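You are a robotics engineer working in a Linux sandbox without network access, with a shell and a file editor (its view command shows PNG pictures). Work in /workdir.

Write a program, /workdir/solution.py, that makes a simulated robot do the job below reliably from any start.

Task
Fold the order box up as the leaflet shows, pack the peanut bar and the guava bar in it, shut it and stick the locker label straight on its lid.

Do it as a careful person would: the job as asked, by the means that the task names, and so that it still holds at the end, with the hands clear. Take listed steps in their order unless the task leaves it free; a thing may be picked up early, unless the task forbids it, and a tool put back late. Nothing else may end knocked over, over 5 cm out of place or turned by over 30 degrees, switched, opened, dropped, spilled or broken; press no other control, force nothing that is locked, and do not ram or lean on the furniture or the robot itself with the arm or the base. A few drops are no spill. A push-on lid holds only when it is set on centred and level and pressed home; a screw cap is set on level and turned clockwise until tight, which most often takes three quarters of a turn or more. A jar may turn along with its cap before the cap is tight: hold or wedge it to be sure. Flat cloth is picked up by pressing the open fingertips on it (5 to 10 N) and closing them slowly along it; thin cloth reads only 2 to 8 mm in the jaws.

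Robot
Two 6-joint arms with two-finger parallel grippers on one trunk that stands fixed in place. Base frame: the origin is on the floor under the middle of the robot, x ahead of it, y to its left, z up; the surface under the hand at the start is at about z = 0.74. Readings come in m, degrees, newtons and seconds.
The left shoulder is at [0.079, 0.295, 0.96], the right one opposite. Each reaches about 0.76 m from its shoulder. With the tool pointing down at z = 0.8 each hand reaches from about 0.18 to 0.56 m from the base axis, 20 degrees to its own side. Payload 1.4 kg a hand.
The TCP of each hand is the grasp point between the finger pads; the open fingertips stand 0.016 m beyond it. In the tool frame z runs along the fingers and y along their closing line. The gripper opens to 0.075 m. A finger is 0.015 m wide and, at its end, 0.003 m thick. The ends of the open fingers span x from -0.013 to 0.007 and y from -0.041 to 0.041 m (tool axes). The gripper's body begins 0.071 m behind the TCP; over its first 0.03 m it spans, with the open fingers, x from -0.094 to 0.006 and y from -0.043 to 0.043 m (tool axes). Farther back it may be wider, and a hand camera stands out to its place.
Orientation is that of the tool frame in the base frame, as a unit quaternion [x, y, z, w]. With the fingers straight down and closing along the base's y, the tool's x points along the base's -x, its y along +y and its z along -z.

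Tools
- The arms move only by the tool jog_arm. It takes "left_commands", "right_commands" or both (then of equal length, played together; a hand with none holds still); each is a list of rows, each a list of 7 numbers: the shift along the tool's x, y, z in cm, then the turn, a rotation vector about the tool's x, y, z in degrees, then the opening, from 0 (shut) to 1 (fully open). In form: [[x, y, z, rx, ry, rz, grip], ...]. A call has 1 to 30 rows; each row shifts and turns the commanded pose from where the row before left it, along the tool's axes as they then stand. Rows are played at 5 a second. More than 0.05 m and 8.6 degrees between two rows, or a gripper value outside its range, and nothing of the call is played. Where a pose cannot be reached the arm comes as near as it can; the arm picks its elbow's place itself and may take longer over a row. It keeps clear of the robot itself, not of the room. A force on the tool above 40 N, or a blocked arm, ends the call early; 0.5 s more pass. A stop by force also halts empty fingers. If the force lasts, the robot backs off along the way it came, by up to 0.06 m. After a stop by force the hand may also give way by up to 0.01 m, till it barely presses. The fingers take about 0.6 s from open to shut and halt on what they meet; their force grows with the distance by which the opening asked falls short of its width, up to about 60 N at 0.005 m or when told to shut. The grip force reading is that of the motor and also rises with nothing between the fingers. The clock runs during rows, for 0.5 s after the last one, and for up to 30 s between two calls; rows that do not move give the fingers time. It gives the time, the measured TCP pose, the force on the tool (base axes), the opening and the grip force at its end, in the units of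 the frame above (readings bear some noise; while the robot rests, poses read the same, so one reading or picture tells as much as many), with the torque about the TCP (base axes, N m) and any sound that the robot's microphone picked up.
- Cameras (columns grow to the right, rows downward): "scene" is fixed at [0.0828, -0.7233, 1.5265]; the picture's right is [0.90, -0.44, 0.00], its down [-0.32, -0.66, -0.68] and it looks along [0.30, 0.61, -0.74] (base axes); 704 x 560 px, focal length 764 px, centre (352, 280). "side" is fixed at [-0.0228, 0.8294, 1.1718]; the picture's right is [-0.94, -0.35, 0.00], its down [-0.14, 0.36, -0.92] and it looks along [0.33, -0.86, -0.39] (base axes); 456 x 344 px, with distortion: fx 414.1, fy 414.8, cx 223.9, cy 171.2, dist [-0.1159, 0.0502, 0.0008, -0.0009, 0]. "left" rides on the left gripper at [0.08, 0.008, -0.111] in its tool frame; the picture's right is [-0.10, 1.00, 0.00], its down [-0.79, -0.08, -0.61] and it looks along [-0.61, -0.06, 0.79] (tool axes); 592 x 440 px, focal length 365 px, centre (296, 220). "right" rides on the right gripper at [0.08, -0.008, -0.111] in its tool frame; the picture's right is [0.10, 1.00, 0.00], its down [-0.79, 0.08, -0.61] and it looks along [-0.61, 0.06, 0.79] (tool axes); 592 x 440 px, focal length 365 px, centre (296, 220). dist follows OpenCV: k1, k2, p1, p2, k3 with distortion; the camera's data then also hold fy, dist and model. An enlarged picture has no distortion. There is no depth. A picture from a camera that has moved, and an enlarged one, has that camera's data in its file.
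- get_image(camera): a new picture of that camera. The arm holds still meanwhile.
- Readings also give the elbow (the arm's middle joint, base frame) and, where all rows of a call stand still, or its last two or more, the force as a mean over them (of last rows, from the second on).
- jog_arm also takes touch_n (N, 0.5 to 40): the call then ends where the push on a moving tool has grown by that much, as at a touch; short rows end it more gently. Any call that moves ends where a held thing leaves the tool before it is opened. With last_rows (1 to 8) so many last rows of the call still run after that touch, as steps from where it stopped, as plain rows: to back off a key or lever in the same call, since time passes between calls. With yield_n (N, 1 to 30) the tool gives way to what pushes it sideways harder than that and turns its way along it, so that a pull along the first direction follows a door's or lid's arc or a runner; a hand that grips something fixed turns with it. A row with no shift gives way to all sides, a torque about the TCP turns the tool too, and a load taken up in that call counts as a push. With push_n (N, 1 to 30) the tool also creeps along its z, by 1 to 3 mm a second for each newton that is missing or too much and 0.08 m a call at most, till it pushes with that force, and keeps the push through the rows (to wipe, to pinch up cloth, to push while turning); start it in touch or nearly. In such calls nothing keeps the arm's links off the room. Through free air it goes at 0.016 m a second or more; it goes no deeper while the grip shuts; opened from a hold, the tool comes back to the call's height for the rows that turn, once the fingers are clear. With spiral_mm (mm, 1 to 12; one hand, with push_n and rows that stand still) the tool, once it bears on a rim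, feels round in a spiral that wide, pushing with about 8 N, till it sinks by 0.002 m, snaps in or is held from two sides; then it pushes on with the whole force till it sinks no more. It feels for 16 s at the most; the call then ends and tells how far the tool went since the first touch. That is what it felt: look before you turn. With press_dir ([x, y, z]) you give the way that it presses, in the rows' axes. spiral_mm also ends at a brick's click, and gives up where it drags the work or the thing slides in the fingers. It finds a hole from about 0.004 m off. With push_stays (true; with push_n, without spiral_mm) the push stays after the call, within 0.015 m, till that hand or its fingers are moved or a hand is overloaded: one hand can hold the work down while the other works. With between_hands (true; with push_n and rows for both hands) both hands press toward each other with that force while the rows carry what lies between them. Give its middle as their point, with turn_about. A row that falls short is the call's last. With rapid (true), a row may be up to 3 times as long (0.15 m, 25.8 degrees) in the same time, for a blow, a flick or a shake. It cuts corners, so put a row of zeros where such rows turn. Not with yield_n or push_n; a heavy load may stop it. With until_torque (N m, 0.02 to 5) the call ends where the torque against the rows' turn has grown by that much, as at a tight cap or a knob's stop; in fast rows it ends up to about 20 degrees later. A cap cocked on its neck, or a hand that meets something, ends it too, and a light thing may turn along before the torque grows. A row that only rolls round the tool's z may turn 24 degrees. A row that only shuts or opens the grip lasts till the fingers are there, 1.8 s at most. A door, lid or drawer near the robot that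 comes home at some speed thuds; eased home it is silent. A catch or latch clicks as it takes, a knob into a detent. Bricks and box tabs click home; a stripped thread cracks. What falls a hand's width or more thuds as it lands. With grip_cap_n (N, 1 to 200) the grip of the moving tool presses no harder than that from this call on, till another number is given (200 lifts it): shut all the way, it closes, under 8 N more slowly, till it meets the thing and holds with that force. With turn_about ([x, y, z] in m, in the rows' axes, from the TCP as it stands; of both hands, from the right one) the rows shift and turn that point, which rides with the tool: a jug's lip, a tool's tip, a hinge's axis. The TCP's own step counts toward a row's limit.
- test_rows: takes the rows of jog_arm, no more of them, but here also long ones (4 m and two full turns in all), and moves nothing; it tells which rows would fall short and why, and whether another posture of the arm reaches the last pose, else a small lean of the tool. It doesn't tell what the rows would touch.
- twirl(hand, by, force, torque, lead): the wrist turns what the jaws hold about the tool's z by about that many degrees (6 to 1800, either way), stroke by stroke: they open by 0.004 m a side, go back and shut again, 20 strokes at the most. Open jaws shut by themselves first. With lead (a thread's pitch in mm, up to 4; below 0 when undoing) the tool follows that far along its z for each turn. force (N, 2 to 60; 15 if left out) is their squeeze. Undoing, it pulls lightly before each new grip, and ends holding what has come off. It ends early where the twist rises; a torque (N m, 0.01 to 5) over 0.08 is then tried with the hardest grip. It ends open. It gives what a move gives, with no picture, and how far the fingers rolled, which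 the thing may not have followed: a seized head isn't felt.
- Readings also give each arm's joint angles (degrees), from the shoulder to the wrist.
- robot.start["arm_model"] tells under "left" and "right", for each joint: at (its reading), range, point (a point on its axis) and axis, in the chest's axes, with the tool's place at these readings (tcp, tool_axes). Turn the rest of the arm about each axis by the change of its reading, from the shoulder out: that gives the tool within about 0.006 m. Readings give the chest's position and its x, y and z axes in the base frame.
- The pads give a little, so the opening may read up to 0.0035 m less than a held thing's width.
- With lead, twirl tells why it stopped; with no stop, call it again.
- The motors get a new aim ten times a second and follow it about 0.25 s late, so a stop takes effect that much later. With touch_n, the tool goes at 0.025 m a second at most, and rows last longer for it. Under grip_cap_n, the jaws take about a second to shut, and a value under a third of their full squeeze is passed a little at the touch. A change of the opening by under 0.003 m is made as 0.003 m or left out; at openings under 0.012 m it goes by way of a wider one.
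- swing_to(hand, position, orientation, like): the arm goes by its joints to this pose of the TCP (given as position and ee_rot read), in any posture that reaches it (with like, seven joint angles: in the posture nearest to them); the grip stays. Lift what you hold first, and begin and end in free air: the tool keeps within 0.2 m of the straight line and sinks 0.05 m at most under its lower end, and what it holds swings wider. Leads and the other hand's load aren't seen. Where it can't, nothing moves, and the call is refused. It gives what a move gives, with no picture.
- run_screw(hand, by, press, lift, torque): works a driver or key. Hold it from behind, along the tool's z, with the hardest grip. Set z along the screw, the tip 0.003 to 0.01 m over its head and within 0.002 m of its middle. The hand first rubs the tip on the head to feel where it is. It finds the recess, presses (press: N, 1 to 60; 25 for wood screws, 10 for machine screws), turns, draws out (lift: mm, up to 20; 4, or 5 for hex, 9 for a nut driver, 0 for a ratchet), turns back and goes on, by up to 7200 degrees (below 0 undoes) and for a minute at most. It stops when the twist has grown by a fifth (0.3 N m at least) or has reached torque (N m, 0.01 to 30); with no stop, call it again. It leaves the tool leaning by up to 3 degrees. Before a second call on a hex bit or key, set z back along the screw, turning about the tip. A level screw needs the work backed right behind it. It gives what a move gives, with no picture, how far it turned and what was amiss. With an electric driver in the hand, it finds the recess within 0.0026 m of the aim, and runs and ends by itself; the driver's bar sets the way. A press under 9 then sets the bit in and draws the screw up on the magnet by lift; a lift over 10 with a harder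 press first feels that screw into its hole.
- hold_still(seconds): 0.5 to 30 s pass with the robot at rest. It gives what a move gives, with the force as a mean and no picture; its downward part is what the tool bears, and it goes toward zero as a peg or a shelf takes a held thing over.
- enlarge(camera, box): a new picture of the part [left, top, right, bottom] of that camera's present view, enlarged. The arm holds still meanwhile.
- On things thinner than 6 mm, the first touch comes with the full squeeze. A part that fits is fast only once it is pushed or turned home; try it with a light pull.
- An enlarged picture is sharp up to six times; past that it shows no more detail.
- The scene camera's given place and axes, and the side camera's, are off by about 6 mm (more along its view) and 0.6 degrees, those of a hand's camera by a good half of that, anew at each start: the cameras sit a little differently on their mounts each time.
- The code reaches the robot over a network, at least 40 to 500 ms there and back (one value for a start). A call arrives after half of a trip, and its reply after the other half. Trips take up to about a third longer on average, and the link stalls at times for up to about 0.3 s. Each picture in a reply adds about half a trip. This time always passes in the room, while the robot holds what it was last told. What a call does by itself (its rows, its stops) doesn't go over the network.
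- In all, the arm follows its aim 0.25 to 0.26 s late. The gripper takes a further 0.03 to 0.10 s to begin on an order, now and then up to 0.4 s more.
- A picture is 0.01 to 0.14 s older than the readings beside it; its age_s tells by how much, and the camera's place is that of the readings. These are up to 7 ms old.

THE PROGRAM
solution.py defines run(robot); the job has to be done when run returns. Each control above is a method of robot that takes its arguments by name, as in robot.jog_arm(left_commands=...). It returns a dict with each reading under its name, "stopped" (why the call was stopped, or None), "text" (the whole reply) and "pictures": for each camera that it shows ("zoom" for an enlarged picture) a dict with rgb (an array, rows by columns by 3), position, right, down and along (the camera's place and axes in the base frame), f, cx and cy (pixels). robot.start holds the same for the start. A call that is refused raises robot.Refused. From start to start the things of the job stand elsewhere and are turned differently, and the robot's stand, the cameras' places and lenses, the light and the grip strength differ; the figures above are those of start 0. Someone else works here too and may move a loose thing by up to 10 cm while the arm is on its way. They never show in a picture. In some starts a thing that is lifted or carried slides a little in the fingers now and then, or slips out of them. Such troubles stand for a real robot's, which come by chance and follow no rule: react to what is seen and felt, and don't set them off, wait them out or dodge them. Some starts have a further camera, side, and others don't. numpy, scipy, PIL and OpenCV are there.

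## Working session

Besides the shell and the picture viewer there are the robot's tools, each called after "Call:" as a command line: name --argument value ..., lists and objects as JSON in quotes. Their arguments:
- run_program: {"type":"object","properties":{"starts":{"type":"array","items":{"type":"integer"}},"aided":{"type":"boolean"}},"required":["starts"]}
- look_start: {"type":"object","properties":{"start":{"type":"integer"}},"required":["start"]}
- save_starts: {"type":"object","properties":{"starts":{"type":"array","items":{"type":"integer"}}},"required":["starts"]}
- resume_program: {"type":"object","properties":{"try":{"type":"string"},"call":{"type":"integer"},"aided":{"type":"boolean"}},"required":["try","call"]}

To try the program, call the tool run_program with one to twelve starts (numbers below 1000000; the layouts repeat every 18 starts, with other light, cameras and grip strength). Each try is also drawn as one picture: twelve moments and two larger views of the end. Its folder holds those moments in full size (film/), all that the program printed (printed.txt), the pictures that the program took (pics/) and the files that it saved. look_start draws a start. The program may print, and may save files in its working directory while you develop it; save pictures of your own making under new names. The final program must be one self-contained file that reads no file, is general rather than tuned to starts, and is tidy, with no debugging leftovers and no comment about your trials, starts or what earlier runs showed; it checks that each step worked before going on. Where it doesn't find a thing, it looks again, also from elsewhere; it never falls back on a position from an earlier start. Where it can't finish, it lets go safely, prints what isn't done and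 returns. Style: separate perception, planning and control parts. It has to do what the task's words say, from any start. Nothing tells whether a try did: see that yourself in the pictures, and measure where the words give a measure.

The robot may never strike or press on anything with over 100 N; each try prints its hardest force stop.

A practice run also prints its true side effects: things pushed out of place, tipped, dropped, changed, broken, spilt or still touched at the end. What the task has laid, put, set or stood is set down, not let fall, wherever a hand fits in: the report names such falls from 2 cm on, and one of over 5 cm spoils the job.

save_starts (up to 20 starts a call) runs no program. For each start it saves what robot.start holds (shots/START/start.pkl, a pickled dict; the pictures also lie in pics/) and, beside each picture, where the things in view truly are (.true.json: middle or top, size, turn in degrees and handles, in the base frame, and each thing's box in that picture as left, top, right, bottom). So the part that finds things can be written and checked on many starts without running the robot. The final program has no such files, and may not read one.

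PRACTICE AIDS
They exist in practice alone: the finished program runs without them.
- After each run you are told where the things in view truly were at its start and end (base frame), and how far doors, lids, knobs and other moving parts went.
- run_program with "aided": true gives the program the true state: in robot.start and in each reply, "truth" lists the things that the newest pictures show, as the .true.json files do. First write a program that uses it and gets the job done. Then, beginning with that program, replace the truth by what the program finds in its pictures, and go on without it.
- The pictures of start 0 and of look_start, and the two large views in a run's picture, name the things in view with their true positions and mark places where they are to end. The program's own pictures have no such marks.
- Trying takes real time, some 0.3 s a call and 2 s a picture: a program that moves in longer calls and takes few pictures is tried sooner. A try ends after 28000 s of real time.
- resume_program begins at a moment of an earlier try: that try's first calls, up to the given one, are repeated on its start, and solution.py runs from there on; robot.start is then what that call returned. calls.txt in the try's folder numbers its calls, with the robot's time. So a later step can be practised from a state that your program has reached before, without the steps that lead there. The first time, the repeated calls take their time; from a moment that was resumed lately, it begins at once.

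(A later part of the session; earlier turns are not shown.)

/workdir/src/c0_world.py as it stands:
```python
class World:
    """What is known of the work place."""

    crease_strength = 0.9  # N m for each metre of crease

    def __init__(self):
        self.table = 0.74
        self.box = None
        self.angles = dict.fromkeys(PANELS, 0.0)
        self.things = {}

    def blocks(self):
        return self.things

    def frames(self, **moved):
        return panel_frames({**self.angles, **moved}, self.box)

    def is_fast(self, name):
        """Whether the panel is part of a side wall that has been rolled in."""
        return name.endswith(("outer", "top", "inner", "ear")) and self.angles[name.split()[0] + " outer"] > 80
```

View /workdir/tmp/m.png

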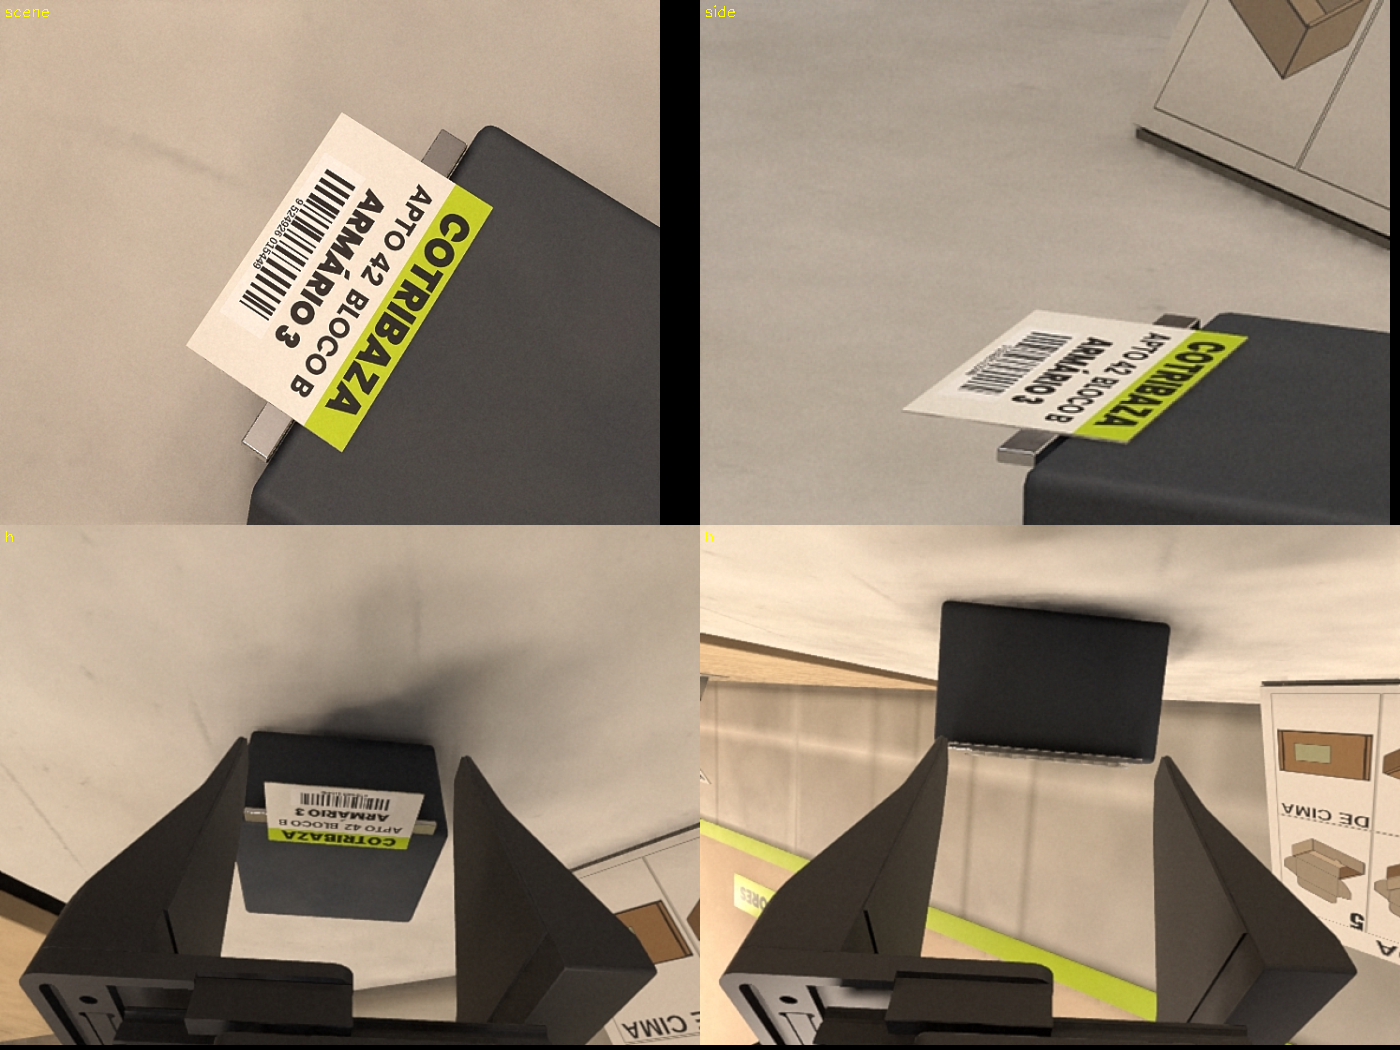

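```bash
cd /workdir && wc -l src/* exp/flatfit.py exp/dev1.py && cat bx.sh out.sh
```

```text
  183 src/a_geom.py
   82 src/b_model.py
   20 src/c0_world.py
   25 src/c1_armmodel.py
  258 src/d_plan.py
  167 src/e_ctl.py
  123 src/f0_hands.py
  303 src/f1_moves.py
  130 src/f2_moves.py
   54 exp/flatfit.py
  172 exp/dev1.py
 1517 total
#!/bin/bash
/workdir/build.sh src/a_geom.py src/b_model.py src/c0_world.py src/c1_armmodel.py src/d_plan.py src/e_ctl.py src/f0_hands.py src/f1_moves.py src/f2_moves.py exp/flatfit.py exp/dev1.py "$@"
#!/bin/bash
d=${1:-$(ls -d /workdir/runs/* | tail -1)}; date +%T; echo $d; grep . $d/printed.txt | cut -c1-260
```

```bash
cd /workdir && cat src/a_geom.py src/b_model.py src/c0_world.py src/c1_armmodel.py
```

```text
import re
from dataclasses import dataclass, field, replace
from itertools import product

import cv2
import numpy as np
from scipy.spatial.transform import Rotation

# ----------------------------------------------------------------------------------------------
# Geometry: poses are 4 x 4 matrices, lengths in m, angles in degrees
# ----------------------------------------------------------------------------------------------

X, Y, Z = np.eye(3)
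MM = 0.001
SIDES = ("left", "right")
SIGN = {"left": 1.0, "right": -1.0}
OTHER = {"left": "right", "right": "left"}


def unit(v):
    v = np.asarray(v, float)
    return v / np.maximum(np.linalg.norm(v, axis=-1, keepdims=True), 1e-12)


def sin(degrees):
    return np.sin(np.radians(degrees))


def cos(degrees):
    return np.cos(np.radians(degrees))


def rotvec(v):
    """The rotation matrix of a rotation vector in radians."""
    return cv2.Rodrigues(np.asarray(v, float))[0]


def rot(axis, degrees):
    K = np.array([[0, -axis[2], axis[1]], [axis[2], 0, -axis[0]], [-axis[1], axis[0], 0]])
    angle = np.asarray(degrees, float)[..., None, None]
    return np.eye(3) + sin(angle) * K + (1 - cos(angle)) * (K @ K)


def log_rot(R):
    return Rotation.from_matrix(R).as_rotvec()


def pose(R=np.eye(3), p=(0.0, 0.0, 0.0)):
    T = np.zeros(np.broadcast_shapes(np.shape(R)[:-2], np.shape(p)[:-1]) + (4, 4))
    T[..., :3, :3], T[..., :3, 3], T[..., 3, 3] = R, p, 1.0
    return T


def inv(T):
    return pose(T[:3, :3].T, -T[:3, :3].T @ T[:3, 3])


def apply(T, points):
    points = np.asarray(points, float)
    if T.ndim == 2 or points.ndim == 1:
        return points @ np.swapaxes(T[..., :3, :3], -1, -2) + T[..., :3, 3]
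    return points @ np.swapaxes(T[..., :3, :3], -1, -2) + T[..., None, :3, 3]


def shifted(T, by):
    return pose(T[..., :3, :3], T[..., :3, 3] + by)


def turn_about(point, axis, degrees):
    R = rot(axis, degrees)
    return pose(R, point - R @ np.asarray(point, float))


def gap(A, B):
    """Distance and angle between two poses."""
    cosine = (np.trace(A[:3, :3].T @ B[:3, :3]) - 1) / 2
    return np.linalg.norm(A[:3, 3] - B[:3, 3]), np.degrees(np.arccos(np.clip(cosine, -1, 1)))


def blend(A, B, s):
    R = A[:3, :3] @ rotvec(s * log_rot(A[:3, :3].T @ B[:3, :3]))
    return pose(R, (1 - s) * A[:3, 3] + s * B[:3, 3])


def nudge(values):
    """The pose of a small shift in mm and a turn in degrees."""
    return pose(rotvec(np.radians(values[3:])), values[:3] * MM)


def wrap(degrees, period=360.0):
    return (degrees + period / 2) % period - period / 2


# ----------------------------------------------------------------------------------------------
# Arm kinematics
# ----------------------------------------------------------------------------------------------

ARM_BASE = {"left": np.array([0.06, 0.3, 0.96]), "right": np.array([0.06, -0.3, 0.96])}
LINKS = np.array([[0, 0, 0], [0.02, 0, 0], [0, 0, 0.264], [0.245, 0, 0.06], [0.074, 0, 0], [0, 0, 0]], float)
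JOINT_AXES = np.array([Z, Y, Y, Y, Z, X])
FLANGE_TO_TIP = pose(np.array([-Z, Y, X]).T, (0.1823, 0.0, -0.044))
TCP_TO_TIP = pose(p=(0.0, 0.0, 0.016))
TIP_TO_TCP = inv(TCP_TO_TIP)
WIDEST = 0.075
LINK_MASSES = [(1, 1.47, (0, 0, 0.13)), (2, 0.98, (0.12, 0, 0.054)), (3, 0.47, (0.054, 0, 0.04)),
               (4, 0.4, (0, 0, 0)), (5, 0.7, (0.075, 0, 0))]
JOINT_STIFFNESS = np.array([80.0, 80.0, 80.0, 10.0, 10.0, 10.0])  # N m a radian
JOINT_LOW = np.array([-140.0, -84.0, -84.0, -84.0, -84.0, -114.0])
JOINT_HIGH = np.array([140.0, 114.0, 81.0, 84.0, 84.0, 114.0])


def joints_from_reading(side, reading):
    s = SIGN[side]
    a = reading
    return np.array([-s * a[0], a[1], a[3] - 90, a[4], s * (a[5] - 90), -s * a[6]])


def joints_to_reading(side, q):
    s = SIGN[side]
    return [float(a) for a in (-s * q[0], q[1], 0, q[2] + 90, q[3], 90 + s * q[4], -s * q[5])]


def joint_margin(q):
    """Degrees left to the nearest joint's end; negative where the joints can't be set so."""
    return np.nan_to_num(np.minimum(q - JOINT_LOW, JOINT_HIGH - q).min(axis=-1), nan=-90.0)


class Chain:
    """An arm's links, from its base to the point between its fingertips."""

    def __init__(self, side, misplacement=np.eye(4)):
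        self.side, self.base = side, pose(p=ARM_BASE[side]) @ misplacement

    def frames(self, q):
        """The frames after each of the six joints, and that of the tips."""
        T, frames = self.base, []
        for i, (link, axis) in enumerate(zip(LINKS, JOINT_AXES)):
            T = T @ pose(rot(axis, q[..., i]), link)
            frames.append(T)
        return frames + [T @ FLANGE_TO_TIP]

    def forward(self, q):
        return self.frames(q)[-1]

    def inverse(self, tip):
        """The elbow-up joint angles for tip poses; NaN where they are out of reach."""
        F = inv(self.base) @ tip @ inv(FLANGE_TO_TIP)
        w = F[..., :3, 3]
        yaw = np.arctan2(w[..., 1], w[..., 0])
        M = rot(Z, -np.degrees(yaw)) @ F[..., :3, :3]
        pitch = np.arctan2(-M[..., 2, 0], M[..., 0, 0])
        swing = np.arcsin(np.clip(M[..., 1, 0], -1, 1))
        roll = np.arctan2(-M[..., 1, 2], M[..., 1, 1])
        r = np.hypot(w[..., 0], w[..., 1]) - LINKS[1, 0] - LINKS[4, 0] * np.cos(pitch)
        h = w[..., 2] + LINKS[4, 0] * np.sin(pitch)
        upper, fore = LINKS[2, 2], np.linalg.norm(LINKS[3])
        cosine = (r * r + h * h - upper ** 2 - fore ** 2) / (2 * upper * fore)
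        bend = np.arccos(np.where(np.abs(cosine) > 1, np.nan, cosine))
        shoulder = np.arctan2(r, h) - np.arctan2(fore * np.sin(bend), upper + fore * np.cos(bend))
        elbow = bend - np.arctan2(LINKS[3, 0], LINKS[3, 2])
        return np.degrees(np.stack([yaw, shoulder, elbow, pitch - shoulder - elbow, swing, roll], axis=-1))

    def jacobian(self, q, short=0.0):
        """How a point this far short of the tips moves with each joint's radian."""
        frames = self.frames(q)
        point = apply(frames[-1], -short * Z)
        return np.stack([np.cross(F[..., :3, :3] @ a, point - F[..., :3, 3]) for F, a in zip(frames, JOINT_AXES)], -1)

    def give(self, q):
        """The degrees by which each joint gives for a newton at the fingertips."""
        return np.degrees(self.jacobian(q) / JOINT_STIFFNESS)

    def gravity_torque(self, q):
        frames, torque = self.frames(q), np.zeros(q.shape)
        for link, mass, centre in LINK_MASSES:
            place = apply(frames[link], centre)
            for i in range(link + 1):
                lever, axis = place - frames[i][..., :3, 3], frames[i][..., :3, :3] @ JOINT_AXES[i]
                torque[..., i] += 9.81 * mass * (lever[..., 0] * axis[..., 1] - lever[..., 1] * axis[..., 0])
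        return torque


AS_BUILT = {side: Chain(side) for side in SIDES}  # the arms as the robot itself reckons them
# ----------------------------------------------------------------------------------------------
# The order box: rigid panels on creases. Its frame lies in the middle of the bottom panel,
# with x toward the lid, y to the left and z up.
# ----------------------------------------------------------------------------------------------

CARD = 0.003  # thickness of the board


class Panel:
    """A panel as it lies in the flat blank. Corners are in mm; a third entry marks that the
    edge from that corner on is a crease and not a cut."""

    def __init__(self, parent, pivot, axis, corners, holes=()):
        self.parent = parent
        self.pivot = np.array([pivot[0], pivot[1], 0.0]) / 1000
        self.axis = np.asarray(axis, float)
        self.outline = np.array([[c[0], c[1], 0.0] for c in corners]) / 1000
        self.holes = [np.array([[c[0], c[1], 0.0] for c in hole]) / 1000 for hole in holes]
        samples = [self._sample(self.outline, [len(c) == 2 for c in corners], 1.0)]
        samples += [self._sample(hole, [True] * len(hole), -1.0) for hole in self.holes]
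        self.edge_points = np.vstack([s[0] for s in samples])
        self.edge_normals = np.vstack([s[1] for s in samples])
        self.outward = np.cross(Z, self.axis)

    @staticmethod
    def _sample(loop, is_cut, outward, spacing=0.004):
        following = np.roll(loop, -1, axis=0)
        outward *= np.sign(np.cross(loop, following)[:, 2].sum())
        points, normals = [np.zeros((0, 3))], [np.zeros((0, 3))]
        for a, b, cut in zip(loop, following, is_cut):
            n = int(np.linalg.norm(b - a) / spacing + 0.1)
            if cut and n:
                points.append(a + np.outer((np.arange(n) + 0.5) / n, b - a))
                normals.append(np.tile(outward * np.cross(unit(b - a), Z), (n, 1)))
        return np.vstack(points), np.vstack(normals)


def make_panels():
    c = "crease"
    notch = [(-115.3 + 10.5 * np.sin(a), 10.5 * np.cos(a)) for a in np.linspace(0, np.pi, 7)]
    corner = [(255 + 22 * np.sin(a), 55.7 + 22 * np.cos(a)) for a in np.linspace(0, np.pi / 2, 6)]
    slots = [[(a * 18, b * 84.6), (a * 42, b * 84.6), (a * 42, b * 89), (a * 18, b * 89)]
             for a in (1, -1) for b in (1, -1)]
    panels = {
        "bottom": Panel("table", (56.5, 0), Y,
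                        [(56.5, 93.2, c), (-56.5, 93.2, c), (-56.5, -93.2, c), (56.5, -93.2, c)], slots),
        "front": Panel("bottom", (-56.5, 0), Y,
                       [(-56.5, 90, c), (-115.3, 90)] + notch + [(-115.3, -90, c), (-56.5, -90, c)]),
        "back": Panel("bottom", (56.5, 0), -Y, [(56.5, 90, c), (114.2, 90, c), (114.2, -90, c), (56.5, -90, c)]),
        "lid": Panel("back", (114.2, 0), -Y, [(114.2, 82, c), (223.6, 82, c), (223.6, -82, c), (114.2, -82, c)]),
        "tuck": Panel("lid", (223.6, 0), -Y,
                      [(223.6, 77.7)] + corner + [(u, -v) for u, v in corner[::-1]] + [(223.6, -77.7, c)]),
    }
    ear = [(113, 90), (111.1, 118.2), (96.9, 143), (64, 143), (59.5, 138.4), (59.5, 90, c)]
    wing = [(218.8, 82), (201.5, 131.5), (164, 131.5), (149, 122.8), (137, 113.8), (126.2, 103), (120, 92.4),
            (118, 82, c)]
    inner = [(54.3, 158.1), (51, 215), (41, 215), (39, 218.3), (21, 218.3), (19, 215)]
    inner += [(-u, v) for u, v in inner[:0:-1]] + [(-54.3, 158.1, c)]
    outer = [(58.3, 93.2), (58.3, 151.3, c), (-58.3, 151.3), (-58.3, 93.2, c)]
    top = [(54.5, 151.3), (54.5, 158.1, c), (-54.5, 158.1), (-54.5, 151.3, c)]
    for side, s in SIGN.items():
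        def mirrored(corners, along=1.0):
            return [(along * p[0], s * p[1]) + tuple(p[2:]) for p in corners]
        panels[side + " front ear"] = Panel("front", (0, s * 90), s * X, mirrored(ear, -1.0))
        panels[side + " back ear"] = Panel("back", (0, s * 90), s * X, mirrored(ear))
        panels[side + " wing"] = Panel("lid", (0, s * 82), s * X, mirrored(wing))
        panels[side + " outer"] = Panel("bottom", (0, s * 93.2), s * X, mirrored(outer))
        panels[side + " top"] = Panel(side + " outer", (0, s * 151.3), s * X, mirrored(top))
        panels[side + " inner"] = Panel(side + " top", (0, s * 158.1), s * X, mirrored(inner))
    return panels


PANELS = make_panels()


def panel_frames(angles, box=np.eye(4)):
    """For each panel, the pose that carries its points in the flat blank to where they are.
    The bottom's angle is that by which it is tipped up about its rear edge."""
    frames = {}
    for name, panel in PANELS.items():
        frames[name] = frames.get(panel.parent, box) @ turn_about(panel.pivot, panel.axis, angles.get(name, 0.0))
    return frames
class World:
    """What is known of the work place."""

    crease_strength = 0.9  # N m for each metre of crease

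    def __init__(self):
        self.table = 0.74
        self.box = None
        self.angles = dict.fromkeys(PANELS, 0.0)
        self.things = {}

    def blocks(self):
        return self.things

    def frames(self, **moved):
        return panel_frames({**self.angles, **moved}, self.box)

    def is_fast(self, name):
        """Whether the panel is part of a side wall that has been rolled in."""
        return name.endswith(("outer", "top", "inner", "ear")) and self.angles[name.split()[0] + " outer"] > 80
class ArmModel:
    """How an arm and its camera differ from what the motors tell. The rows of its values are the
    joints' offsets, their sag under gravity, their play, and how base and camera are misplaced."""

    USUAL = np.array([[0] * 6, [0, 0.05, 0.16, 0.36, 0.05, 0], [-0.21, -0.07, -0.05, 0.13, 0.11, 0.16],
                      [0, 0, 1, 0, -0.7, 0], [0] * 6], float)
    SPREAD = np.array([[0.5, 0.7, 0.8, 3, 3, 3], [0.01, 0.02, 0.06, 0.1, 0.2, 0.01], [0.04] * 6,
                       [12, 8, 3, 0.4, 0.5, 0.1], [3.5, 3.5, 5, 0.35, 0.35, 0.35]])

    def __init__(self, side, mount):
        self.side, self.given_mount = side, mount
        self.adopt(self.USUAL)

    def adopt(self, values):
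        self.values = values.reshape(5, 6)
        self.offsets, self.sag, self.play, base, camera = self.values
        self.chain, self.mount = Chain(self.side, nudge(base)), self.given_mount @ nudge(camera)

    def error(self, q, slip):
        return self.offsets + self.sag * self.chain.gravity_torque(q) + self.play * slip


def camera_pose(picture):
    U, _, V = np.linalg.svd(np.array([picture["right"], picture["down"], picture["along"]]).T)
    return pose(U @ V, picture["position"])
```

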